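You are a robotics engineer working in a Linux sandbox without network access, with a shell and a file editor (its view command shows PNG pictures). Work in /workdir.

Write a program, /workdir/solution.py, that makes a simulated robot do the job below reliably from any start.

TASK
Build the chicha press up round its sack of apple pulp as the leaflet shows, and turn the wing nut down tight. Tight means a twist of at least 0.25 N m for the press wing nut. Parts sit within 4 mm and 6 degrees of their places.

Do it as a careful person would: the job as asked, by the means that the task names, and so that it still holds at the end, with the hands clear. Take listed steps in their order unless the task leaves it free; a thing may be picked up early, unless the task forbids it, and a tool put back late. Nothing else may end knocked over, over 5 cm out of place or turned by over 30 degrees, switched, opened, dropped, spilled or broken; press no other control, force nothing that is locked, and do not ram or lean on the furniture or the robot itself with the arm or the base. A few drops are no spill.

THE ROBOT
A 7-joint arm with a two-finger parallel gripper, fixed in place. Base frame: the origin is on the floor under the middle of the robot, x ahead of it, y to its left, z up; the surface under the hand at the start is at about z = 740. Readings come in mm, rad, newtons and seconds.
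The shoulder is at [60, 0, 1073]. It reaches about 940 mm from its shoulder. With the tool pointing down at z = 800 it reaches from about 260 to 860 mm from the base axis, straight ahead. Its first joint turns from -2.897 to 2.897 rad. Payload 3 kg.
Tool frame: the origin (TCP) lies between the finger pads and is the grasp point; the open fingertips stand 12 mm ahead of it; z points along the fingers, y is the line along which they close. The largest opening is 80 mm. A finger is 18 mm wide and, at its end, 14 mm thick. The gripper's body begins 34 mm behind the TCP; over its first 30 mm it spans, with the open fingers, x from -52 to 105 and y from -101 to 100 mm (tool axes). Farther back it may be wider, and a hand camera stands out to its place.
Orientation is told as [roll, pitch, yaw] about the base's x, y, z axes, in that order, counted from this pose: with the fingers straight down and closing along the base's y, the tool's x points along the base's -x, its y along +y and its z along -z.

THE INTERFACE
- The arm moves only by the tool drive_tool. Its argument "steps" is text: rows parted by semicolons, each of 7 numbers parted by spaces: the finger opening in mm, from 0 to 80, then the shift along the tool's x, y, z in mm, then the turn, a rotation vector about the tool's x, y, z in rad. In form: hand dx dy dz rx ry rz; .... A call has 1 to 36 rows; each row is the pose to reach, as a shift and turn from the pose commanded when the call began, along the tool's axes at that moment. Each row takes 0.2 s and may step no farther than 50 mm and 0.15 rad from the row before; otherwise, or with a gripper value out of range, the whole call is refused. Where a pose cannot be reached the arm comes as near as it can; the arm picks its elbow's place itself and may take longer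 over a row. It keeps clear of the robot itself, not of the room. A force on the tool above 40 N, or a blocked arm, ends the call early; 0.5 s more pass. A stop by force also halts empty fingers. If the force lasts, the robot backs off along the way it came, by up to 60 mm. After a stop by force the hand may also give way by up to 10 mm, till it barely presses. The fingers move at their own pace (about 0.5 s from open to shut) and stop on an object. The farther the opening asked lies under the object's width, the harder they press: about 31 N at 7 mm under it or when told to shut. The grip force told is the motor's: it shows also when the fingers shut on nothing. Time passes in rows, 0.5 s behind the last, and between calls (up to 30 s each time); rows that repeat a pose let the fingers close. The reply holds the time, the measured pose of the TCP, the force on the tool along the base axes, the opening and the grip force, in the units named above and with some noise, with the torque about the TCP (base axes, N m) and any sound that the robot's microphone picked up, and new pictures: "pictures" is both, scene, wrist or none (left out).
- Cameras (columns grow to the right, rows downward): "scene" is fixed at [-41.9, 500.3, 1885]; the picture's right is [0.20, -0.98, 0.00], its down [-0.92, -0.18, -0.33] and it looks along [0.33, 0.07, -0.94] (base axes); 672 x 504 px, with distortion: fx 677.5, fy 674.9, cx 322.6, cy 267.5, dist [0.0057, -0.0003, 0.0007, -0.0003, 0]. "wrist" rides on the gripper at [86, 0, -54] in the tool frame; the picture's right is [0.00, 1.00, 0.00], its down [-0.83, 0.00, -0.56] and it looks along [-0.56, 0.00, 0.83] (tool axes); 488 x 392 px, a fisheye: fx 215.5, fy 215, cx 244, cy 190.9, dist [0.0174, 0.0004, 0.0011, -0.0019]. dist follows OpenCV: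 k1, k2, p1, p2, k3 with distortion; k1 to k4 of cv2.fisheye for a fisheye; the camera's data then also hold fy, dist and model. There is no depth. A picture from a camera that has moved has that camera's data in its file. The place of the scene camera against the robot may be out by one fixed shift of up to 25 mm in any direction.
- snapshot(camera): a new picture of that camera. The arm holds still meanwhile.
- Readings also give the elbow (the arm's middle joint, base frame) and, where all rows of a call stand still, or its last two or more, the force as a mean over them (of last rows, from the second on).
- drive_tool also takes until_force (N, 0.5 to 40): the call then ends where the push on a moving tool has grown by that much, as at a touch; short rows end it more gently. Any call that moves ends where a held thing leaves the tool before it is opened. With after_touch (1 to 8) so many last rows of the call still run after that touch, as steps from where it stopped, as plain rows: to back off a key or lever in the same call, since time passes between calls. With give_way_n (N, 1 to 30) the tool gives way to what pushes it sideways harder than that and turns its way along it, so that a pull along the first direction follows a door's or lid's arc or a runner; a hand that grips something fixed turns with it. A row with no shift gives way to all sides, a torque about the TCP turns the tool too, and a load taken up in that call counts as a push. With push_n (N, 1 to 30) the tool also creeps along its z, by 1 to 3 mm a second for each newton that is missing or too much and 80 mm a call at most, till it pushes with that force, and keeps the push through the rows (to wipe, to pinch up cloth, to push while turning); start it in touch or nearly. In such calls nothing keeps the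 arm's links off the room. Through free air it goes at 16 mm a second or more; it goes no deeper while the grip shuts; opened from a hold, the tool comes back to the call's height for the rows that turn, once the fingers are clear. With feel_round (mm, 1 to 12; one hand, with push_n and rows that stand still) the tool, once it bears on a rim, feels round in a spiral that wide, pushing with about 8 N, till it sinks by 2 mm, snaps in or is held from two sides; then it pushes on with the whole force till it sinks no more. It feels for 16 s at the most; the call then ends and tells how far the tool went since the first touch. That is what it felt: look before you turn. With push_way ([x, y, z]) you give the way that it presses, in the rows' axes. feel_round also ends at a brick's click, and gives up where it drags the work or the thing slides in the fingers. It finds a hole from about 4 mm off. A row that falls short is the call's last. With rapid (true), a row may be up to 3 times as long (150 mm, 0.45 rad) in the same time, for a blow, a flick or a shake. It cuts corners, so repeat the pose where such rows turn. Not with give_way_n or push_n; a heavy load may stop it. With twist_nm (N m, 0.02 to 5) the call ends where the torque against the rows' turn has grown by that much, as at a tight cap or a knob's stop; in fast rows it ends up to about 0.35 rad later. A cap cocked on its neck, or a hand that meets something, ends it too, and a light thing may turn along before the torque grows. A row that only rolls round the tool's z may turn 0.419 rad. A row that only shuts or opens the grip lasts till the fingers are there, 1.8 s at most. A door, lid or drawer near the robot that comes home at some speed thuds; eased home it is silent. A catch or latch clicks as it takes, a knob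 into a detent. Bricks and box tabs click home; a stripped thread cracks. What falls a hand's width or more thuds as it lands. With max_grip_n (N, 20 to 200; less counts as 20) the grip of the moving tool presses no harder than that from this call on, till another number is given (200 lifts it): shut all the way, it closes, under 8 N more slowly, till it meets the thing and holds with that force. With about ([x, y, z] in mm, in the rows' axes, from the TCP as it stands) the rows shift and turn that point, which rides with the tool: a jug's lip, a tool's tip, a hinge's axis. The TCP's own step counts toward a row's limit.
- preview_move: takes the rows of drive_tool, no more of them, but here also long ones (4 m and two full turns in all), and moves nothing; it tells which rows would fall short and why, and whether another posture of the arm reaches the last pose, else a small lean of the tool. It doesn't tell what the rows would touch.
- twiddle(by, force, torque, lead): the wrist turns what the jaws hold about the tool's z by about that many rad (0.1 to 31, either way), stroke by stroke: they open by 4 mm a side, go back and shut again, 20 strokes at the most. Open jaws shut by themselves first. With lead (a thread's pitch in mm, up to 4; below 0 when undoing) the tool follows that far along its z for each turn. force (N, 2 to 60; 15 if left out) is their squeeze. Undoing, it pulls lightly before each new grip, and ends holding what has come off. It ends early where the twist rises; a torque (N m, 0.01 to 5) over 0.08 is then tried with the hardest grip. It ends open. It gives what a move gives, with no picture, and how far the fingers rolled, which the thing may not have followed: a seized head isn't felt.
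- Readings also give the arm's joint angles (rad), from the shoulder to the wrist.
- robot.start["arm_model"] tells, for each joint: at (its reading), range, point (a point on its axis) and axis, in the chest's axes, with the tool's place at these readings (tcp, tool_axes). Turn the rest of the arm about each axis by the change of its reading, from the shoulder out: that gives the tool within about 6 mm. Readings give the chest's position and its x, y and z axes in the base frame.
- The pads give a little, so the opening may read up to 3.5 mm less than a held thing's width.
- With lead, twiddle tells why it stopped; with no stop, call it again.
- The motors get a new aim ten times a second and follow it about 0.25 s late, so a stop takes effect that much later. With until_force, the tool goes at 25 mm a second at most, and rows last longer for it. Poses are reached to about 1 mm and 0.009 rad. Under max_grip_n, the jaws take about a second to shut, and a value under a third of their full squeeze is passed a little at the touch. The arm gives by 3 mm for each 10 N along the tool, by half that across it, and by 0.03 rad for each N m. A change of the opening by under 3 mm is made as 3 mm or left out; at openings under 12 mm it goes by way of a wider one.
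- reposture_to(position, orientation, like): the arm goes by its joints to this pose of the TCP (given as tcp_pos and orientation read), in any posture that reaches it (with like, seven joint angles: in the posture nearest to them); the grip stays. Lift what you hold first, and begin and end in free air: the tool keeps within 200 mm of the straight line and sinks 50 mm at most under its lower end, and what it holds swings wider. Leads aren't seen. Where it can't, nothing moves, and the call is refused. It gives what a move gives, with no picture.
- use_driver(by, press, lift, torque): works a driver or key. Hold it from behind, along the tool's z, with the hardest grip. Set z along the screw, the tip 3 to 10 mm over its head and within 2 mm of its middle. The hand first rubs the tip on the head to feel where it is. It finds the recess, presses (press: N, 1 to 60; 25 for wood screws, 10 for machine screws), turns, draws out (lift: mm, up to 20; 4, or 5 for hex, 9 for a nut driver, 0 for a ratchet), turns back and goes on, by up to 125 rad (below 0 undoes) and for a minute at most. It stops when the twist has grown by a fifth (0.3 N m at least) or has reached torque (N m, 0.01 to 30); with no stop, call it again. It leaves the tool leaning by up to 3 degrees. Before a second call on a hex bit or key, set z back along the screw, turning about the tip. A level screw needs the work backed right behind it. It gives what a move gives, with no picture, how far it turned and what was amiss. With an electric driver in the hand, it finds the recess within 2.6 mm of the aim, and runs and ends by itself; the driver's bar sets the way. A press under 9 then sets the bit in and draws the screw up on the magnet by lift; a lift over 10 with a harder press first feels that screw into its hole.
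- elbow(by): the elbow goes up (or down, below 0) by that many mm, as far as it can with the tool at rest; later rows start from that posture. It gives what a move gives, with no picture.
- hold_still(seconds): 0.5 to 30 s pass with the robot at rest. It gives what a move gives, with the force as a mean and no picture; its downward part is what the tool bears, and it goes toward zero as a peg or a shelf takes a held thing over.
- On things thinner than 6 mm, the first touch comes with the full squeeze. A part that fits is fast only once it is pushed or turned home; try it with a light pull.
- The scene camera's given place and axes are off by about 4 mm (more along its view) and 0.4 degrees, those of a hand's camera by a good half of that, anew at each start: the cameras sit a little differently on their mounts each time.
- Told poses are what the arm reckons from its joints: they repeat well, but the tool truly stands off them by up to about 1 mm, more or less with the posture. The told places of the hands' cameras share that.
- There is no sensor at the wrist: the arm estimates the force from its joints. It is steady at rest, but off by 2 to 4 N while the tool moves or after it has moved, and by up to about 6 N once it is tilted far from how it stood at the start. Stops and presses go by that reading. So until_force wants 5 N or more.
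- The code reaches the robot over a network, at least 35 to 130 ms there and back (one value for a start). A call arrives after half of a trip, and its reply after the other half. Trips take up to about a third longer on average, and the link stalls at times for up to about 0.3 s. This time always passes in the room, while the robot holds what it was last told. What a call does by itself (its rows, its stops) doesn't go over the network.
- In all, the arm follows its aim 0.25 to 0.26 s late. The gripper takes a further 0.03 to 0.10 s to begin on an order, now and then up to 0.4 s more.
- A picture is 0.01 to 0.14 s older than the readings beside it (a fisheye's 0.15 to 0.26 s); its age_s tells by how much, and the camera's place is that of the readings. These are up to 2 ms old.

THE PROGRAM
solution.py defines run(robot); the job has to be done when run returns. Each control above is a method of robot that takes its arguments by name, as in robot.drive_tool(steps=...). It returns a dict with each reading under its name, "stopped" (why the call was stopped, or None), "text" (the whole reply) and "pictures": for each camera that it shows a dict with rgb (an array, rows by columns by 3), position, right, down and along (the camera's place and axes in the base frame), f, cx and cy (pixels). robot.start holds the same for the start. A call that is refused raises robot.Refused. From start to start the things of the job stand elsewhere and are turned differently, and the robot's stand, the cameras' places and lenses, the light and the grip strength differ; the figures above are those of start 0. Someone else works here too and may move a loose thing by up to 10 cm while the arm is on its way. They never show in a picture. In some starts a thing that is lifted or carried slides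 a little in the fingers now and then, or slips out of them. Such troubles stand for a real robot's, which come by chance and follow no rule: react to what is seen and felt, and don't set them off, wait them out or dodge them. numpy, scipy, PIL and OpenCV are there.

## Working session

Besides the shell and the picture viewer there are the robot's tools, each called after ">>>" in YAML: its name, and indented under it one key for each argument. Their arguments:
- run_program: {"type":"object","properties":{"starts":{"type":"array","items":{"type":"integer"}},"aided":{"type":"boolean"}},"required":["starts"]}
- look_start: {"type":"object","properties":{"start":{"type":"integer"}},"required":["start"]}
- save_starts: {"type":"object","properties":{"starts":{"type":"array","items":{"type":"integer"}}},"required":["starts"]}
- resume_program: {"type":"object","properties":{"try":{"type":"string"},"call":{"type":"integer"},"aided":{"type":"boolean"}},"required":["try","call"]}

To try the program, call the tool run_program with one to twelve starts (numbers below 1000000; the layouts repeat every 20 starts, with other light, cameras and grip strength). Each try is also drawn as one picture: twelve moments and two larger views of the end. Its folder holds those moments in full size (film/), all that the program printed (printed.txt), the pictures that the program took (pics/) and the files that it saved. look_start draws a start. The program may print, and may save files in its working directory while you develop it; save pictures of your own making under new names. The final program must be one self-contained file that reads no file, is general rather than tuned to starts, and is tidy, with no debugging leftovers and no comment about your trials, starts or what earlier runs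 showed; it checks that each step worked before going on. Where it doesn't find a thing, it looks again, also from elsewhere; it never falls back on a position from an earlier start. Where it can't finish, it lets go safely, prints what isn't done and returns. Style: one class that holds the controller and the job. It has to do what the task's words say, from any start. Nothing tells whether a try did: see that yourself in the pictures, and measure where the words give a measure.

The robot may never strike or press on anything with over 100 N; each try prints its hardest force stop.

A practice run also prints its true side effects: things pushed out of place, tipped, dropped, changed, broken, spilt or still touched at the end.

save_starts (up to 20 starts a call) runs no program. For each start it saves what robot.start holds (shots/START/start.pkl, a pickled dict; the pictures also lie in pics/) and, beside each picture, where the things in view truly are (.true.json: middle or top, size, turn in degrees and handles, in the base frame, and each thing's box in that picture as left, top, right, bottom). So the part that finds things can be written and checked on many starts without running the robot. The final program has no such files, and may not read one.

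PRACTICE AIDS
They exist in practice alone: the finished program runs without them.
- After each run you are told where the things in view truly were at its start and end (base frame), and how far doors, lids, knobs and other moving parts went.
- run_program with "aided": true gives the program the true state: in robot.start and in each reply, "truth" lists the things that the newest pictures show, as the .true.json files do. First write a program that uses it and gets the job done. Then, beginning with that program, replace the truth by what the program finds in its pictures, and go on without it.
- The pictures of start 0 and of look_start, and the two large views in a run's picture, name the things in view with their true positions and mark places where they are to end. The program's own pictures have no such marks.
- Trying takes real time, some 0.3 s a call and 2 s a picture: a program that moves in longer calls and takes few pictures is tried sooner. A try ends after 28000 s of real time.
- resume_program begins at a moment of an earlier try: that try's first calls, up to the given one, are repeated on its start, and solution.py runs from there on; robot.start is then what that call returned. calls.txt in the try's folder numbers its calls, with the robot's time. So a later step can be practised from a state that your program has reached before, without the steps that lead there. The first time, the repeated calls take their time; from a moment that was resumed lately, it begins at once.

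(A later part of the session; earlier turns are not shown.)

View /workdir/v/a.png

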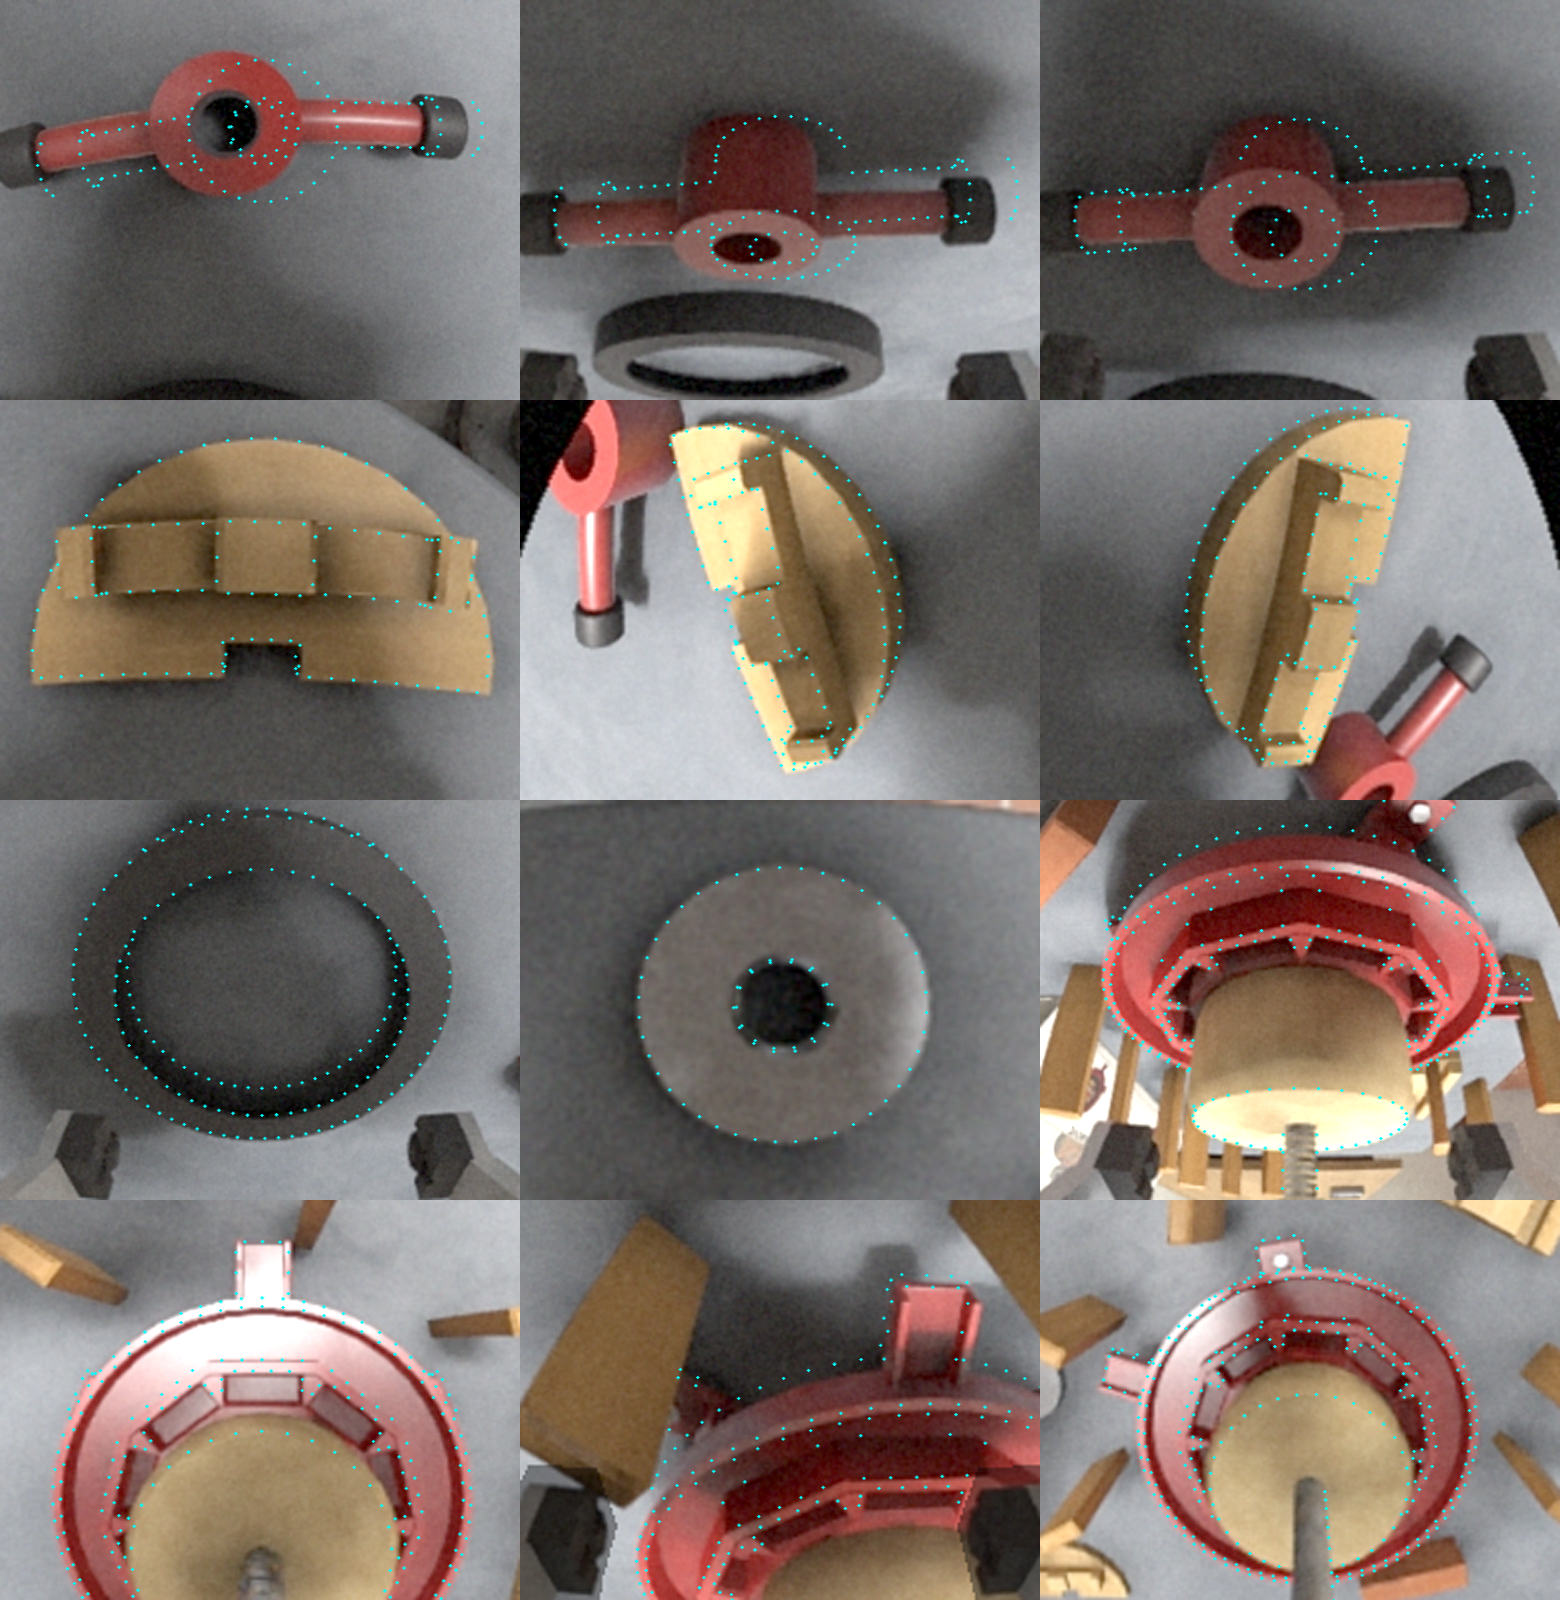

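```bash
cd /workdir && ls && cat build.sh && cat src/00_head.py
```

```text
base.pkl
build.sh
cam.py
col.py
explib.py
m1.py
m2.py
m3.py
meas.py
off.py
ortho.py
pics
runs
shots
sol_off.py
solution.py
src
start0
t1.py
v
cat src/*.py > ${1:-solution.py}
"""Builds the chicha press: staves, hoop, half plates, blocks, washer and wing nut.

Parts are found by fitting their shapes to the edges in the hand camera's pictures.
Every grasp and path is checked against those shapes before the arm takes it.
Units are mm, rad and N; a pose is a pair (rotation matrix, position).
"""
import itertools
from types import SimpleNamespace as Record

import cv2
import numpy as np
from scipy.spatial.transform import Rotation

X, Y, Z = np.eye(3)
DOWN = np.diag([-1.0, 1.0, -1.0])       # the tool's axes at orientation zero
TABLE = 740.0
TIP = 12.3                              # fingertips ahead of the TCP
NEUTRAL, WOOD, BROWN, RED = range(4)    # colour classes

# The press, from the table up; its x axis points along the spout.
POCKET_RADIUS, POCKET_FLOOR, POCKET_MOUTH = 63.5, 50.0, 70.5
SACK_TOP, SPINDLE_TOP = 126.0, 230.0
STAVE_LENGTH = 115.0
STAVE_TOPS = POCKET_FLOOR + STAVE_LENGTH

FLAT = (0, 1, 5)                        # freedoms: shift x, y, z, then turn x, y, z
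FREE = (0, 1, 2, 3, 4, 5)


class Trouble(Exception):
    """A step did not go as it should."""


def turn(vector):
    return Rotation.from_rotvec(vector).as_matrix()


def turn_vector(matrix):
    return Rotation.from_matrix(matrix).as_rotvec()


def unit(v):
    return v / (np.linalg.norm(v, axis=-1, keepdims=True) + 1e-9)


def heading(v):
    return np.arctan2(v[1], v[0])


def wrap(angle, low=-np.pi):
    return (angle - low) % (2 * np.pi) + low


def compose(a, b):
    return a[0] @ b[0], a[0] @ b[1] + a[1]


def inverse(a):
    return a[0].T, -a[0].T @ a[1]


def shifted(pose, by):
    return pose[0], pose[1] + by


def solid(low, high, radius=np.inf, bore=0.0, axes=np.eye(3), at=(0, 0, 0)):
    """A box, cut down to a cylinder or tube about its own z axis where radii are given."""
    return Record(low=np.array(low, float), high=np.array(high, float), radius=radius, bore=bore,
                  axes=axes, at=np.array(at, float))


def tube(radius, bottom, top, bore=0.0, **placing):
    return solid((-radius - 1, -radius - 1, bottom), (radius + 1, radius + 1, top), radius, bore, **placing)


def gap_to(s, points):
    """Distance of points from a solid, negative inside it."""
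    p = (points - s.at) @ s.axes
    d = np.maximum(s.low - p, p - s.high)
    if np.isfinite(s.radius):
        r = np.hypot(p[..., 0], p[..., 1])
        ring = np.maximum(r - s.radius, s.bore - r if s.bore else -np.inf)
        d = np.stack([np.maximum(ring, d[..., :2].max(-1)), d[..., 2]], -1)
    return np.linalg.norm(np.maximum(d, 0), axis=-1) + np.minimum(d.max(-1), 0)


def ray_to(s, origin, rays):
    """How far rays go till they meet a solid; infinite where they miss it."""
    o, d = (origin - s.at) @ s.axes, rays @ s.axes + 1e-9
    a, b = (s.low - o) / d, (s.high - o) / d
    enter, leave = np.minimum(a, b).max(-1), np.maximum(a, b).min(-1)
    if np.isfinite(s.radius):
        flat = (d[..., :2] ** 2).sum(-1)
        nearest = -(d[..., :2] @ o[:2]) / flat
        miss = o[:2] @ o[:2] - nearest ** 2 * flat
        half = np.sqrt(np.maximum(s.radius ** 2 - miss, 0) / flat)
        enter, leave = np.maximum(enter, nearest - half), np.minimum(leave, nearest + half)
        half = np.sqrt(np.maximum(s.bore ** 2 - miss, 0) / flat)
        enter = np.where(abs(enter - nearest) < half, nearest + half, enter)
    return np.where((enter < leave) & (enter > 0), enter, np.inf)


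def between(a, b, step):
    """The middles of equal pieces of a line, each about a step long."""
    a, b = np.asarray(a, float), np.asarray(b, float)
    n = max(1, int(round(np.linalg.norm(b - a) / step)))
    return a + np.multiply.outer((np.arange(n) + 0.5) / n, b - a)


def line(a, b, face, other, step, smooth=0.0):
    """Edge samples, each as point, tangent, the normals of both faces, and a flag for rounds."""
    tangent = unit(np.subtract(b, a, dtype=float))
    return [np.r_[p, tangent, face, other, smooth] for p in between(a, b, step)]


def outline(s, step):
    """Edge samples and surface samples (point, normal) of one solid, in its part's frame."""
    edges, skin, ends = [], [], ((s.low, -1), (s.high, 1))
    for i, j, k in ((0, 1, 2), (1, 2, 0), (2, 0, 1)):
        u, v, w = np.eye(3)[[i, j, k]]
        for (first, a), (second, b) in itertools.product(ends, ends):
            corner = first[j] * v + second[k] * w
            edges += line(corner + s.low[i] * u, corner + s.high[i] * u, a * v, b * w, step)
        for (end, a), p, q in itertools.product(ends, between(s.low[j] * v, s.high[j] * v, 7),
                                                between(s.low[k] * w, s.high[k] * w, 7)):
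            skin.append(np.r_[end[i] * u + p + q, a * u])
    for radius, side in ((s.radius, 1), (s.bore, -1)):
        if not 0 < radius < np.inf:
            continue
        count = max(12, int(2 * np.pi * radius / step))
        left, right = turn(np.pi / count * Z), turn(-np.pi / count * Z)
        for out in turn(np.outer(np.arange(count) * 2 * np.pi / count, Z)) @ X:
            for end, a in ends:
                edges.append(np.r_[radius * out + end[2] * Z, np.cross(Z, out), side * out, a * Z, 0])
            foot, top = radius * out + s.low[2] * Z, radius * out + s.high[2] * Z
            skin += [np.r_[p, side * out] for p in between(foot, top, 7)]
            if side > 0 and s.high[2] - s.low[2] > radius:
                edges += line(foot, top, left @ out, right @ out, step, 1.0)
    edges, skin = np.array(edges), np.array(skin)
    for rows, vectors in ((edges, 4), (skin, 2)):
        rows[:, :3 * vectors] = (rows[:, :3 * vectors].reshape(-1, 3) @ s.axes.T).reshape(len(rows), -1)
        rows[:, :3] += s.at
    return edges[abs(gap_to(s, edges[:, :3])) < 0.05], skin[abs(gap_to(s, skin[:, :3])) < 0.05]


def shape(solids, colour, step, period=np.pi, rests=(np.eye(3),), lines=(), unseen=()):
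    """A kind of thing: its solids, its visible edges and surface, and the ways it lies on a table."""
    def outside(points):
        return np.min([gap_to(s, points) for s in solids], 0) > 0.1
    edges, skin = (np.vstack(rows) for rows in zip(*(outline(s, step) for s in solids)))
    points, tangents = edges[:, :3], edges[:, 3:6]
    first, second = edges[:, 6:9], edges[:, 9:12]
    edges = edges[outside(points + 0.5 * first - 0.2 * second) & outside(points + 0.5 * second - 0.2 * first)
                  | (edges[:, 12] > 0) & outside(points + 0.3 * (first + second))]
    skin = skin[outside(skin[:, :3] + 0.5 * skin[:, 3:])]
    cloud = np.vstack([edges[edges[:, 12] == 0, :3], skin[:, :3]] + [outline(s, 8)[1][:, :3] for s in unseen])
    edges = np.vstack([edges, *lines])
    shuffle = np.random.default_rng(0).permutation
    return Record(solids=list(solids), bulk=[*solids, *unseen], edges=shuffle(edges), skin=shuffle(skin), cloud=cloud,
                  colour=colour, period=period, rests=rests, size=np.linalg.norm(cloud, axis=1).max())


def press_shape():
    lines = []
    for k in range(10):
        rows = line((76.3, -22, POCKET_MOUTH), (76.3, 22, POCKET_MOUTH), X, Z, 9)
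        rows += line((71.2, -16, POCKET_MOUTH), (71.2, 16, POCKET_MOUTH), -X, Z, 8)
        rows += line((76.3, -22, POCKET_FLOOR), (76.3, 22, POCKET_FLOOR), X, X, 11)
        for side in (-1, 1):
            rows += line((60, 17.8 * side, POCKET_MOUTH), (70, 17.8 * side, POCKET_MOUTH), -side * Y, Z, 5)
        rows = np.array(rows)
        rows[:, :12] = (rows[:, :12].reshape(-1, 3) @ turn(k * np.pi / 5 * Z).T).reshape(-1, 12)
        lines.append(rows)
    feet = [solid((90, -15, 0), (124, 15, 6), axes=turn(a * Z)) for a in np.radians([60, 180, 300])]
    solids = [tube(105, 42, 67.5, bore=101), tube(101.5, 42, POCKET_FLOOR), tube(51, 70, SACK_TOP),
              tube(7.9, SACK_TOP, SPINDLE_TOP), solid((104, -12, 42), (135, 12, 50)), *feet]
    return shape(solids, RED, 9, 2 * np.pi, lines=lines,
                 unseen=[tube(54.5, 70, SACK_TOP - 6), tube(78, POCKET_FLOOR, POCKET_MOUTH - 1, bore=73), tube(98, 0, 42)])


def leaflet_shape():
    lean = turn(np.radians(-25) * Y)
    lines = [line(lean @ (0, y0, z0), lean @ (0, y1, z1), lean @ X, lean @ X, 20) for y0, z0, y1, z1 in ()]
    return shape([solid((-1, -210, 0), (0, 210, 297), axes=lean)], None, 14, 2 * np.pi, lines=lines,
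                 unseen=[solid((-170, -210, 0), (-10, 210, 4))])


def shapes():
    """All kinds of things. Origins lie in the middle of a part's foot, or in a box's middle."""
    along_x, on_x, on_y = turn(np.pi / 2 * Y), turn(np.pi / 2 * X), turn(np.pi / 2 * Y)
    wings = dict(axes=along_x, at=(0, 0, 14))
    plate = [solid((-56, 0.5, 0), (-8.8, 56, 12), 55.5), solid((8.8, 0.5, 0), (56, 56, 12), 55.5),
             solid((-8.8, 9, 0), (8.8, 56, 12), 55.5), solid((-40, 21, 12), (40, 35, 23)),
             solid((-9, 21, 23), (9, 35, 31)), solid((-40, 21, 23), (-33, 35, 31)), solid((33, 21, 23), (40, 35, 31))]
    rack = [solid((-130, -29, 0), (130, 29, 8))] + [
        solid((max(x - 20.5, -130), -29, 8), (min(x + 20.5, 130), 29, 24)) for x in range(-135, 136, 54)]
    return dict(
        press=press_shape(),
        leaflet=leaflet_shape(),
        rack=shape(rack, WOOD, 14),
        stave=shape([solid((-16, -5.5, -57.5), (16, 5.5, 57.5))], WOOD, 6, rests=(np.eye(3), on_x, on_y)),
        block=shape([solid((-11, -42, -22.5), (11, 42, 22.5))], BROWN, 6, rests=(np.eye(3), on_y, on_x)),
        plate=shape(plate, WOOD, 5, 2 * np.pi),
        hoop=shape([tube(77.5, 0, 19, bore=59.5)], NEUTRAL, 7, None),
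        washer=shape([tube(28, 0, 12, bore=9.5)], NEUTRAL, 4, None),
        nut=shape([tube(18, 0, 28, bore=8.3), tube(6.5, -48, -17, **wings), tube(6.5, 17, 48, **wings),
                   tube(8.5, -61, -48, **wings), tube(8.5, 48, 61, **wings)], RED, 4))


def hand_solids(opening):
    """The gripper with its camera and flange, in the tool's frame; the fingers come first."""
    solids = []
    for top, end, width, thickness in ((-4, TIP, 9, 14.5), (-18, -4, 10, 21), (-34, -18, 10.5, 27)):
        solids += [solid((-width, opening / 2, top), (width, opening / 2 + thickness, end)),
                   solid((-width, -opening / 2 - thickness, top), (width, -opening / 2, end))]
    return solids + [solid((-18, -101, -72), (18, 101, -34)), solid((-24, -104, -105), (24, 104, -72)),
                     solid((-52, -16, -100), (-18, 16, -45)), solid((18, -5, -125), (45, 5, -85)),
                     solid((45, -5, -110), (70, 5, -72)), solid((68, -12, -92), (112, 12, -49)),
                     tube(47, -265, -100), solid((0, -90, -160), (60, 0, -103))]


class PressBuilder:
    """The arm's controller, its eyes, and the job."""
```

```bash
cd /workdir && cat src/20_vision.py && cat off.py && cat t1.py && cat cam.py && cat explib.py
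```

```text
    # ------------------------------------------------------------------ pictures

    def make_view(self, picture, tool=None):
        """A picture made ready for fitting: colour classes and the directions of its edges."""
        left, _, right = np.linalg.svd(np.array([picture['right'], picture['down'], picture['along']], float))
        rgb = np.asarray(picture['rgb'], np.uint8)
        view = Record(told=(left @ right, np.array(picture['position'], float)), rgb=rgb, tool=tool, held=self.held,
                      focal=np.array([picture['f'], picture.get('fy', picture['f'])]), opening=self.opening,
                      centre=np.array([picture['cx'], picture['cy']]), dist=np.array(picture.get('dist', [0] * 5)),
                      fisheye=picture.get('model') == 'fisheye')
        soft = np.log(cv2.GaussianBlur(rgb.astype(np.float32), (0, 0), 0.7) + 12)
        dx, dy = (cv2.Sobel(soft, cv2.CV_32F, *d, scale=0.125) for d in ((1, 0), (0, 1)))
        tensor = cv2.GaussianBlur(np.dstack([(dx * dx - dy * dy).sum(2), 2 * (dx * dy).sum(2),
                                             (dx * dx + dy * dy).sum(2)]), (0, 0), 0.8)
        view.flow = (127 * tensor[..., :2] / (tensor[..., 2:] + 0.035 ** 2)).astype(np.int8)
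        self.update_view(view)
        return view

    def update_view(self, view):
        """Applies the camera's calibration and white balance, and masks the hand."""
        view.axes, view.position = view.told
        if view.tool is not None:
            view.position = view.position + self.mount[:3] @ view.axes
            view.axes = turn(self.mount[3:]).T @ view.axes
        tint = self.tints(view) - self.white
        chroma = tint.sum(2)
        hue = tint[..., 1] / np.maximum(chroma, 1e-3)
        view.colours = (np.select([hue > 0.5, hue > 0.2], [WOOD, BROWN], RED) * (chroma > 0.27)).astype(np.uint8)
        view.blind = np.zeros(chroma.shape, np.uint8)
        if view.tool is not None:
            rows, columns = np.indices(chroma.shape)
            view.blind[np.hypot(columns - view.centre[0], rows - view.centre[1]) > 236] = 1
            for s in hand_solids(view.opening)[:6]:
                corners = np.array(list(itertools.product(*zip(s.low - 0.5, s.high + 0.5))))
                pixels = self.project(view, corners @ view.tool[0].T + view.tool[1])
                cv2.fillConvexPoly(view.blind, cv2.convexHull(np.rint(pixels).astype(np.int32)), 1)
            body = np.c_[np.full(15, 19.0), np.linspace(-101, 101, 15), np.full(15, -32.0)]
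            rim = np.vstack([self.project(view, body @ view.tool[0].T + view.tool[1]), [[600, 500], [-100, 500]]])
            cv2.fillPoly(view.blind, [np.rint(rim).astype(np.int32)], 1)
        view.blind[:2] = view.blind[-2:] = view.blind[:, :2] = view.blind[:, -2:] = 1

    @staticmethod
    def tints(view):
        """Log ratios of red to green and of green to blue."""
        return -np.diff(np.log(cv2.GaussianBlur(view.rgb.astype(np.float32), (0, 0), 0.8) + 4), axis=2)

    @staticmethod
    def project(view, points):
        q = (points - view.position) @ view.axes.T
        k = view.dist
        if view.fisheye:
            r = np.hypot(q[..., 0], q[..., 1]) + 1e-9
            angle = np.arctan2(r, q[..., 2])
            square = np.minimum(angle * angle, 2.5)
            scale = angle * (1 + square * (k[0] + square * (k[1] + square * (k[2] + square * k[3])))) / r
        else:
            scale = 1 / np.maximum(q[..., 2], 1.0)
            scale = scale * (1 + k[0] * (q[..., 0] ** 2 + q[..., 1] ** 2) * scale ** 2)
        return q[..., :2] * scale[..., None] * view.focal + view.centre

    @staticmethod
    def pixel_index(view, pixels):
        height, width = view.blind.shape
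        return (np.clip(pixels[..., 1] + 0.5, 0, height - 1).astype(int),
                np.clip(pixels[..., 0] + 0.5, 0, width - 1).astype(int))

    def hidden(self, view, points, things):
        """Which points lie behind any of these things."""
        rays = points - view.position
        distances = np.linalg.norm(rays, axis=-1)
        rays /= distances[..., None]
        covered = np.zeros(distances.shape, bool)
        for thing in things:
            axes, origin = thing.pose
            if view.held is not None and view.held.part is thing:
                axes, origin = compose(view.tool, view.held.pose)
            offset = origin - view.position
            near = ~covered & (offset @ offset - (rays @ offset) ** 2 < thing.shape.size ** 2)
            if near.any():
                local = rays[near] @ axes
                hits = np.min([ray_to(s, -offset @ axes, local) for s in thing.shape.bulk], 0)
                covered[near] = hits < distances[near] - 1.5
        return covered

    def nearest_views(self, views, point, count):
        """The views that show a point best."""
        shown = [v for v in views if not v.blind[self.pixel_index(v, self.project(v, point))]]
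        return sorted(shown, key=lambda v: np.linalg.norm(v.position - point))[:count]

    def colour_share(self, views, points, colour, things=(), reach=520):
        """For each point, the share of the views in which it has this colour."""
        votes, weights = np.zeros(points.shape[:-1]), np.zeros(points.shape[:-1])
        for view in views:
            index = self.pixel_index(view, self.project(view, points))
            weight = (view.blind[index] == 0) * np.clip(3 - 3 * np.linalg.norm(points - view.position, axis=-1) / reach, 0, 1)
            if things:
                weight[weight > 0] *= ~self.hidden(view, points[weight > 0], things)
            votes += weight * (view.colours[index] == colour)
            weights += weight
        return votes / np.maximum(weights, 0.5)

    # ------------------------------------------------------------------ fitting shapes

    def edge_samples(self, view, edges, axes, origins):
        """Where edges show for one pose or many: points, pixels, unit normals and weights."""
        eye = np.einsum('...ij,...i->...j', axes, view.position - origins)
        first, second = (eye @ n.T > (n * edges[:, :3]).sum(1) for n in (edges[:, 6:9], edges[:, 9:12]))
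        weights = np.where(first ^ second, 1.0, 0.5 * (first & (edges[:, 12] == 0)))
        back = np.swapaxes(axes, -1, -2)
        points = edges[:, :3] @ back + origins[..., None, :]
        pixels = self.project(view, points)
        along = self.project(view, points + edges[:, 3:6] @ back) - pixels
        length = np.hypot(along[..., 0], along[..., 1]) + 1e-9
        scale = view.focal[0] / np.linalg.norm(origins - view.position, axis=-1)[..., None]
        weights = weights * np.minimum(length / scale, 1) * (view.blind[self.pixel_index(view, pixels)] == 0)
        return points, pixels, along[..., ::-1] * [-1, 1] / length[..., None], weights

    def edge_match(self, view, pixels, normals):
        """1 where the picture has an edge across the normal, -1 where it has one along it."""
        flow = view.flow[self.pixel_index(view, pixels)]
        u, v = normals[..., 0], normals[..., 1]
        return (flow[..., 0] * (u * u - v * v) + flow[..., 1] * (2 * u * v)) / 127

    def rate_poses(self, kind, axes, origins, views, samples=60):
        """How well each of many poses matches the edges in the views."""
        edges = self.shapes[kind].edges
        edges = edges[edges[:, 12] == 0][:samples]
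        scores = np.zeros(len(origins))
        for start in range(0, len(origins), 1500):
            batch = slice(start, start + 1500)
            total, weight = 0.0, 0.15 * len(edges)
            for view in views:
                distance = np.linalg.norm(origins[batch] - view.position, axis=1)
                if distance.min() < 560:
                    _, pixels, normals, weights = self.edge_samples(view, edges, axes[batch], origins[batch])
                    weights *= np.clip((560 - distance) / 200, 0, 1)[:, None]
                    total = total + (weights * self.edge_match(view, pixels, normals)).sum(1)
                    weight = weight + weights.sum(1)
            scores[batch] = total / weight
        return scores

    def visible_edges(self, view, thing):
        points, pixels, normals, weights = self.edge_samples(view, thing.shape.edges, *thing.pose)
        seen = weights > 0.15
        seen[seen] = ~self.hidden(view, points[seen], [thing] + [t for t in self.things if t is not thing])
        return points[seen], pixels[seen], normals[seen], weights[seen]

    def match(self, thing, views):
        """How well a thing's edges and colour show where it is thought to be, and how much of it is in view."""
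        total = weight = coloured = faces = 0.0
        skin = thing.shape.skin[:150]
        points, outward = skin[:, :3] @ thing.pose[0].T + thing.pose[1], skin[:, 3:] @ thing.pose[0].T
        for view in views:
            _, pixels, normals, weights = self.visible_edges(view, thing)
            total += weights @ self.edge_match(view, pixels, normals)
            weight += weights.sum()
            index = self.pixel_index(view, self.project(view, points))
            facing = np.maximum((unit(view.position - points) * outward).sum(1), 0) * (view.blind[index] == 0)
            facing *= ~self.hidden(view, points, [thing] + [t for t in self.things if t is not thing])
            coloured += facing @ (view.colours[index] == thing.shape.colour)
            faces += facing.sum()
        return Record(edges=total / (weight + 2), colour=coloured / (faces + 1e-6), amount=weight)

    @staticmethod
    def find_edges(view, pixels, normals, reach):
        """The offset, in pixels along each normal, of the likeliest edge, and that edge's strength."""
        steps = np.arange(-reach - 1.5, reach + 1.6, 0.5)
        spots = pixels[:, None] + steps[:, None] * normals[:, None]
        image, side = view.rgb.astype(np.float32), (normals[:, ::-1] * [-1, 1])[:, None]
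        profile = sum(cv2.remap(image, (spots + k * side).astype(np.float32), None, cv2.INTER_CUBIC,
                                borderMode=cv2.BORDER_REPLICATE) for k in (-1.2, 0, 1.2)) / 3
        slope = np.linalg.norm(profile[:, 2:] - profile[:, :-2], axis=2)
        before, here, after = slope[:, :-2], slope[:, 1:-1], slope[:, 2:]
        contrast = here / (profile[:, 2:-2].mean(2) + 25) * (here >= before) * (here > after)
        merit = np.sqrt(np.minimum(contrast, 0.5)) * np.exp(-(steps[2:-2] / reach) ** 2)
        best = np.arange(len(pixels)), merit.argmax(1)
        fine = 0.25 * (before - after)[best] / np.minimum((before - 2 * here + after)[best], -1e-6)
        return steps[2:-2][best[1]] + np.clip(fine, -0.3, 0.3), contrast[best]

    def edge_equations(self, view, thing, reach):
        """Linear equations for a thing's shift and turn, and for those of the camera on its mount."""
        points, pixels, normals, weights = self.visible_edges(view, thing)
        if not len(points):
            return np.zeros((0, 12)), np.zeros(0), np.zeros(0)
        offsets, contrast = self.find_edges(view, pixels, normals, reach)
        slope = np.stack([((self.project(view, points + 0.1 * e) - pixels) * normals).sum(1) for e in (X, Y, Z)], 1) * 10
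        rows = np.hstack([slope, np.cross(points - thing.pose[1], slope),
                          -slope @ view.axes.T, -np.cross(points - view.position, slope) @ view.axes.T])
        return rows, offsets, weights * np.clip(contrast / 0.08 - 0.4, 0, 1)

    def fit(self, thing, views, freedoms=FLAT, reaches=(4, 3, 2, 1.5, 1.5), frame=np.eye(3), slack=10.0):
        """Moves a thing onto its edges in the views; slack is how far it is likely to be off."""
        basis = np.kron(np.eye(2), frame)[:, freedoms]
        prior = np.diag((0.5 / (slack * np.array([1, 1, 1, 0.02, 0.02, 0.02])[list(freedoms)])) ** 2)
        moved = np.zeros(len(freedoms))
        for reach in reaches:
            rows, offsets, weights = map(np.concatenate, zip(*(self.edge_equations(v, thing, reach) for v in views)))
            rows, step = rows[:, :6] @ basis, np.zeros(len(freedoms))
            for _ in range(4):
                weighted = rows.T * (weights / (1 + ((offsets - rows @ step) * 3 / reach) ** 2))
                step = np.linalg.solve(weighted @ rows + prior, weighted @ offsets - prior @ moved)
            moved += step
            thing.pose = turn((basis @ step)[3:]) @ thing.pose[0], thing.pose[1] + (basis @ step)[:3]

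    def calibrate(self, things, views, reaches):
        """Fits the hand camera's place on its mount, together with things that stand on the table."""
        size = 6 + 3 * len(things)
        prior = np.r_[(0.5 / np.array([2, 2, 4, 0.004, 0.004, 0.004])) ** 2, np.tile([0.01, 0.01, 10], len(things))]
        for reach in reaches:
            equations = []
            for (k, thing), view in itertools.product(enumerate(things), views):
                if np.linalg.norm(view.position - thing.pose[1]) < 450:
                    rows, offsets, weights = self.edge_equations(view, thing, reach)
                    wide = np.zeros((len(rows), size))
                    wide[:, :6], wide[:, 6 + 3 * k:9 + 3 * k] = rows[:, 6:], rows[:, FLAT]
                    equations.append((wide, offsets, weights))
            rows, offsets, weights = map(np.concatenate, zip(*equations))
            step, pull = np.zeros(size), prior * np.r_[self.mount, np.zeros(size - 6)]
            for _ in range(5):
                weighted = rows.T * (weights / (1 + ((offsets - rows @ step) * 3 / reach) ** 2))
                step = np.linalg.solve(weighted @ rows + np.diag(prior), weighted @ offsets - pull)
            self.mount = self.mount + step[:6]
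            for thing, (dx, dy, spin) in zip(things, step[6:].reshape(-1, 3)):
                thing.pose = turn(spin * Z) @ thing.pose[0], thing.pose[1] + (dx, dy, 0)
            for view in views:
                self.update_view(view)

    def thing(self, kind, pose):
        return Record(kind=kind, shape=self.shapes[kind], pose=pose, placed=False)

    def balance_white(self, views, centre):
        """Takes the table's colour as neutral."""
        points = self.grid(centre, 250, 10) + TABLE * Z
        tints = np.vstack([self.tints(v)[self.pixel_index(v, self.project(v, points))][
            v.blind[self.pixel_index(v, self.project(v, points))] == 0] for v in views])
        self.white = np.median(tints[tints.sum(1) < np.percentile(tints.sum(1), 20) + 0.12], 0)
        for view in views:
            self.update_view(view)

    @staticmethod
    def grid(centre, radius, step):
        """Points at height zero that cover a disc."""
        ticks = np.arange(-(radius // step), radius // step + 1) * step
        offsets = np.array([(x, y, 0.0) for x in ticks for y in ticks if x * x + y * y <= radius * radius])
        return offsets + np.array([centre[0], centre[1], 0.0])

    def spot_press(self, view):
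        """The likeliest place of the red pan with its sack in one view, and how well it fits."""
        cells = self.grid((0, 0), 950, 12) + TABLE * Z
        cells = cells[self.colour_share([view], cells + SACK_TOP * Z, WOOD, reach=1e4) > 0.5]
        if not len(cells):
            return 0.0, None
        ring = turn(np.outer(np.arange(16) * np.pi / 8, Z)) @ X
        pan, sack, beyond = (self.colour_share([view], cells[:, None] + radius * ring + height * Z, colour, reach=1e4).mean(1)
                             for radius, height, colour in ((92, 62, RED), (36, SACK_TOP, WOOD), (118, 68, RED)))
        scores = (pan - beyond) * sack
        return scores.max(), cells[scores > scores.max() - 0.04].mean(0)

import subprocess,importlib,sys
subprocess.run(['bash','/workdir/build.sh','/workdir/sol_off.py'],cwd='/workdir')
import sol_off as S
from sol_off import *
import cam,pickle,glob,time
from cam import save
np.set_printoptions(precision=2,suppress=True,linewidth=170)
SH=S.shapes()
def blank():
    b=object.__new__(S.PressBuilder); b.shapes=SH; b.held=None; b.opening=80.; b.mount=np.zeros(6); b.white=np.array([-.04,-.05]); b.things=[]; b.views=[]; b.random=np.random.default_rng(0); return b
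def tool_of(c):
    A=cam.axes(c); M=np.array([[0,1,0],[-.827,0,-.5623],[-.5623,0,.827]]); R=A.T@M
    return R,np.array(c['position'])-R@[85.8,0,-53.9]
def views_of(b,d): return [b.make_view(c,tool_of(c)) for c in (cam.loadpic(f) for f in sorted(glob.glob(f'/workdir/runs/{d}/pics/*wrist.png')))]
def draw(b,v,things,box=None,k=2,blind=False,r=1):
    x,y,w,h=box or (0,0,v.rgb.shape[1],v.rgb.shape[0]); x=max(0,min(x,v.rgb.shape[1]-w)); y=max(0,min(y,v.rgb.shape[0]-h))
    im=v.rgb.copy()
    if blind: im[v.blind>0]//=2
    im=cv2.resize(im[y:y+h,x:x+w],None,fx=k,fy=k,interpolation=cv2.INTER_CUBIC); im=np.clip((im/255.)**.7*280,0,255).astype(np.uint8)
    for t in things:
        for u,w_ in b.visible_edges(v,t)[1]: cv2.circle(im,(int(((u-x+.5)*k-.5)*8),int(((w_-y+.5)*k-.5)*8)),int(8*r),(0,255,255),-1,cv2.LINE_AA,3)
    return im
def zoom(b,v,t,w=130,h=100,k=4):
    u=b.project(v,t.shape.cloud.mean(0)@t.pose[0].T+t.pose[1]).astype(int); return draw(b,v,[t],(u[0]-w//2,u[1]-h//2,w,h),k)
def sheet(ims,n,name='a.png'):
    ims=list(ims)+[ims[0]*0]*(-len(ims)%n); save(name,np.vstack([np.hstack(ims[k:k+n]) for k in range(0,len(ims),n)]))
KIND={'oak stave':'stave','press block':'block','half plate':'plate','iron hoop':'hoop','thrust washer':'washer','press wing nut':'nut'}
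def true_things(b,T):
    out=[]
    for t in T:
        k=KIND.get(t['name'])
        if not k or t['tilt']: continue
        R=turn(np.radians(t['yaw'])*Z); c=np.array(t['centre'],float); z=t['foot_top_z'][0]
        c[2]=z+{'stave':57.5,'block':22.5}.get(k,0)
        if k=='plate': c-=R@Y*28
        out.append(b.thing(k,(R,c)))
    return out
from off import *
b=blank(); V=views_of(b,'005_start17')[1:]; W=views_of(b,'006_start17')[1:]
b.things=true_things(b,cam.truth(17)); P=b.thing('press',(turn(np.pi*Z),np.array([580,220,740.]))); b.things.append(P)
b.balance_white(V+W,P.pose[1]); print(b.white)
t=time.time(); T0=[x.pose[1].copy() for x in b.things]
b.calibrate([x for x in b.things if x.kind in('stave','block','press')],V+W[:4],(4,3,2,1.5,1.5)); print(time.time()-t,b.mount[:3],b.mount[3:]*1e3)
print([ (x.pose[1]-p)[:2].round(1).tolist() for x,p in zip(b.things,T0)])
for v in W: b.update_view(v)
N=b.thing('nut',(turn(1.67*Z),np.array([518,-201,740.]))); b.things.append(N)
g=lambda k:[x for x in b.things if x.kind==k]
pl=min(g('plate'),key=lambda x:x.pose[1][1]); H=g('hoop')[0]; Wa=g('washer')[0]
b.fit(N,W[6:13],reaches=(8,6,4,3,2,1.5)); b.fit(pl,[W[13],V[12]]); b.fit(H,W[4:6]); b.fit(Wa,[W[20]])
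for x,vs in ((N,W[6:13]),(pl,[W[13]]),(H,W[4:6]),(Wa,[W[20]]),(P,W[:4])): print(x.kind,x.pose[1],b.match(x,vs))
ims=[zoom(b,W[6],N,260,200,2),zoom(b,W[12],N,208,160,2.5),zoom(b,W[7],N,208,160,2.5),zoom(b,W[13],pl,208,160,2.5)]
pl.pose=(turn(np.radians(122)*Z),np.array([440,-184,740.])-turn(np.radians(122)*Z)@Y*28); b.fit(pl,W[14:20]); print(pl.pose[1]+pl.pose[0]@Y*28)
ims+=[zoom(b,W[17],pl,208,160,2.5),zoom(b,W[16],pl,208,160,2.5),zoom(b,W[5],H,260,200,2),zoom(b,W[20],Wa),zoom(b,W[21],P,260,200,2)]
ims+=[draw(b,W[0],[P],(140,0,208,160),2.5),draw(b,W[20],[P],(140,130,208,160),2.5,blind=True),draw(b,V[1],[P],(140,50,208,160),2.5)]
sheet(ims,3)
import numpy as np, cv2, json, pickle, glob
from scipy.spatial.transform import Rotation as Rot
def axes(c):
    M=np.array([c['right'],c['down'],c['along']],float); u,s,v=np.linalg.svd(M); return u@v
def project(c,P):
    q=(np.asarray(P,float)-c['position'])@axes(c).T
    k=c['dist']
    if c['model']=='fisheye':
        r=np.hypot(q[...,0],q[...,1])+1e-9; t=np.arctan2(r,q[...,2]); t2=t*t
        s=t*(1+t2*(k[0]+t2*(k[1]+t2*(k[2]+t2*k[3]))))/r
        x,y=q[...,0]*s,q[...,1]*s
    else:
        a,b=q[...,0]/q[...,2],q[...,1]/q[...,2]; r2=a*a+b*b; s=1+r2*(k[0]+r2*(k[1]+r2*k[4]))
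        x=a*s+2*k[2]*a*b+k[3]*(r2+2*a*a); y=b*s+k[2]*(r2+2*b*b)+2*k[3]*a*b
    return np.stack([c['f']*x+c['cx'],c['fy']*y+c['cy']],-1)
def ray(c,uv):
    uv=np.asarray(uv,float); x=(uv[...,0]-c['cx'])/c['f']; y=(uv[...,1]-c['cy'])/c['fy']; k=c['dist']
    if c['model']=='fisheye':
        r=np.hypot(x,y)+1e-9; t=r.copy()
        for _ in range(8):
            t2=t*t; t=r/(1+t2*(k[0]+t2*(k[1]+t2*(k[2]+t2*k[3]))))
        d=np.stack([x/r*np.sin(t),y/r*np.sin(t),np.cos(t)],-1)
    else:
        a,b=x,y
        for _ in range(8):
            r2=a*a+b*b; s=1+r2*(k[0]+r2*(k[1]+r2*k[4]))
            a,b=(x-2*k[2]*a*b-k[3]*(r2+2*a*a))/s,(y-k[2]*(r2+2*b*b)-2*k[3]*a*b)/s
        d=np.stack([a,b,np.ones_like(a)],-1); d/=np.linalg.norm(d,axis=-1,keepdims=True)
    return d@axes(c)
def onz(c,uv,z):
    d=ray(c,uv); p=np.array(c['position']); return p+d*((z-p[2])/d[...,2])[...,None]
def tri(cs,uvs):
    A=np.zeros((3,3));b=np.zeros(3)
    for c,uv in zip(cs,uvs):
        d=ray(c,uv);M=np.eye(3)-np.outer(d,d);A+=M;b+=M@c['position']
    return np.linalg.solve(A,b)
def start(i): return pickle.load(open(f'/workdir/shots/{i}/start.pkl','rb'))
def truth(i):
    T={}
    for c in ['scene','wrist']:
        for t in json.load(open(f'/workdir/shots/{i}/pics/000_{c}.true.json'))['things']: T[(t['name'],tuple(t['centre']))]=t
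    return list(T.values())
def loadpic(path):
    c=json.load(open(path[:-4]+'.json')); c['rgb']=cv2.imread(path)[:,:,::-1].copy(); c['position']=np.array(c['position']); return c
def plane(c,o,ex,ey,w,h,res):
    u,v=np.meshgrid(np.arange(-w/2,w/2,res),np.arange(-h/2,h/2,res))
    uv=project(c,np.array(o)+u[...,None]*np.array(ex)+v[...,None]*np.array(ey)).astype(np.float32)
    return cv2.remap(c['rgb'],uv[...,0],uv[...,1],cv2.INTER_CUBIC)
def save(n,im): cv2.imwrite('/workdir/v/'+n,np.ascontiguousarray(im[:,:,::-1]) if im.ndim==3 else im)
import numpy as np, pickle, time
from scipy.spatial.transform import Rotation as Rot
R0=np.diag([-1.,1,-1])
def rz(a): return Rot.from_rotvec([0,0,a]).as_matrix()
def ry(a): return Rot.from_rotvec([0,a,0]).as_matrix()
class X:
    def __init__(s,robot):
        s.r=robot; s.log=[]; s.take(robot.start); s.g=80
    def take(s,o):
        s.o=o; s.p=np.array(o['tcp_pos'],float); s.R=Rot.from_euler('xyz',o['orientation']).as_matrix()@R0
        s.log.append(o); return o
    def go(s,p,R=None,g=None,step=40,hold=0,**kw):
        R=s.R if R is None else R
        if g is not None: s.g=g
        d=s.R.T@(np.array(p,float)-s.p); w=Rot.from_matrix(s.R.T@R).as_rotvec()
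        n=int(max(1,np.ceil(np.linalg.norm(d)/step),np.ceil(np.linalg.norm(w)/.14)))
        rows=[np.r_[s.g,d*k/n,w*k/n] for k in list(range(1,n+1))+[n]*hold]
        o=s.take(s.r.drive_tool(steps=';'.join(' '.join('%.4f'%v for v in r) for r in rows),**kw))
        print('go',np.round(p,1),'err',np.round(s.p-p,1),np.round(Rot.from_matrix(s.R@R.T).as_rotvec(),3),'F',o['contact_force'],o['stopped'],'t',o['time'],'g',o['grip_width'],o['grip_force'],o['joint angles'])
        return o
    def snap(s,cam='wrist'):
        o=s.r.snapshot(camera=cam); o['pose']=(s.p,s.R); s.log.append(o); return o
    def save(s): pickle.dump(s.log,open('log.pkl','wb'))
```

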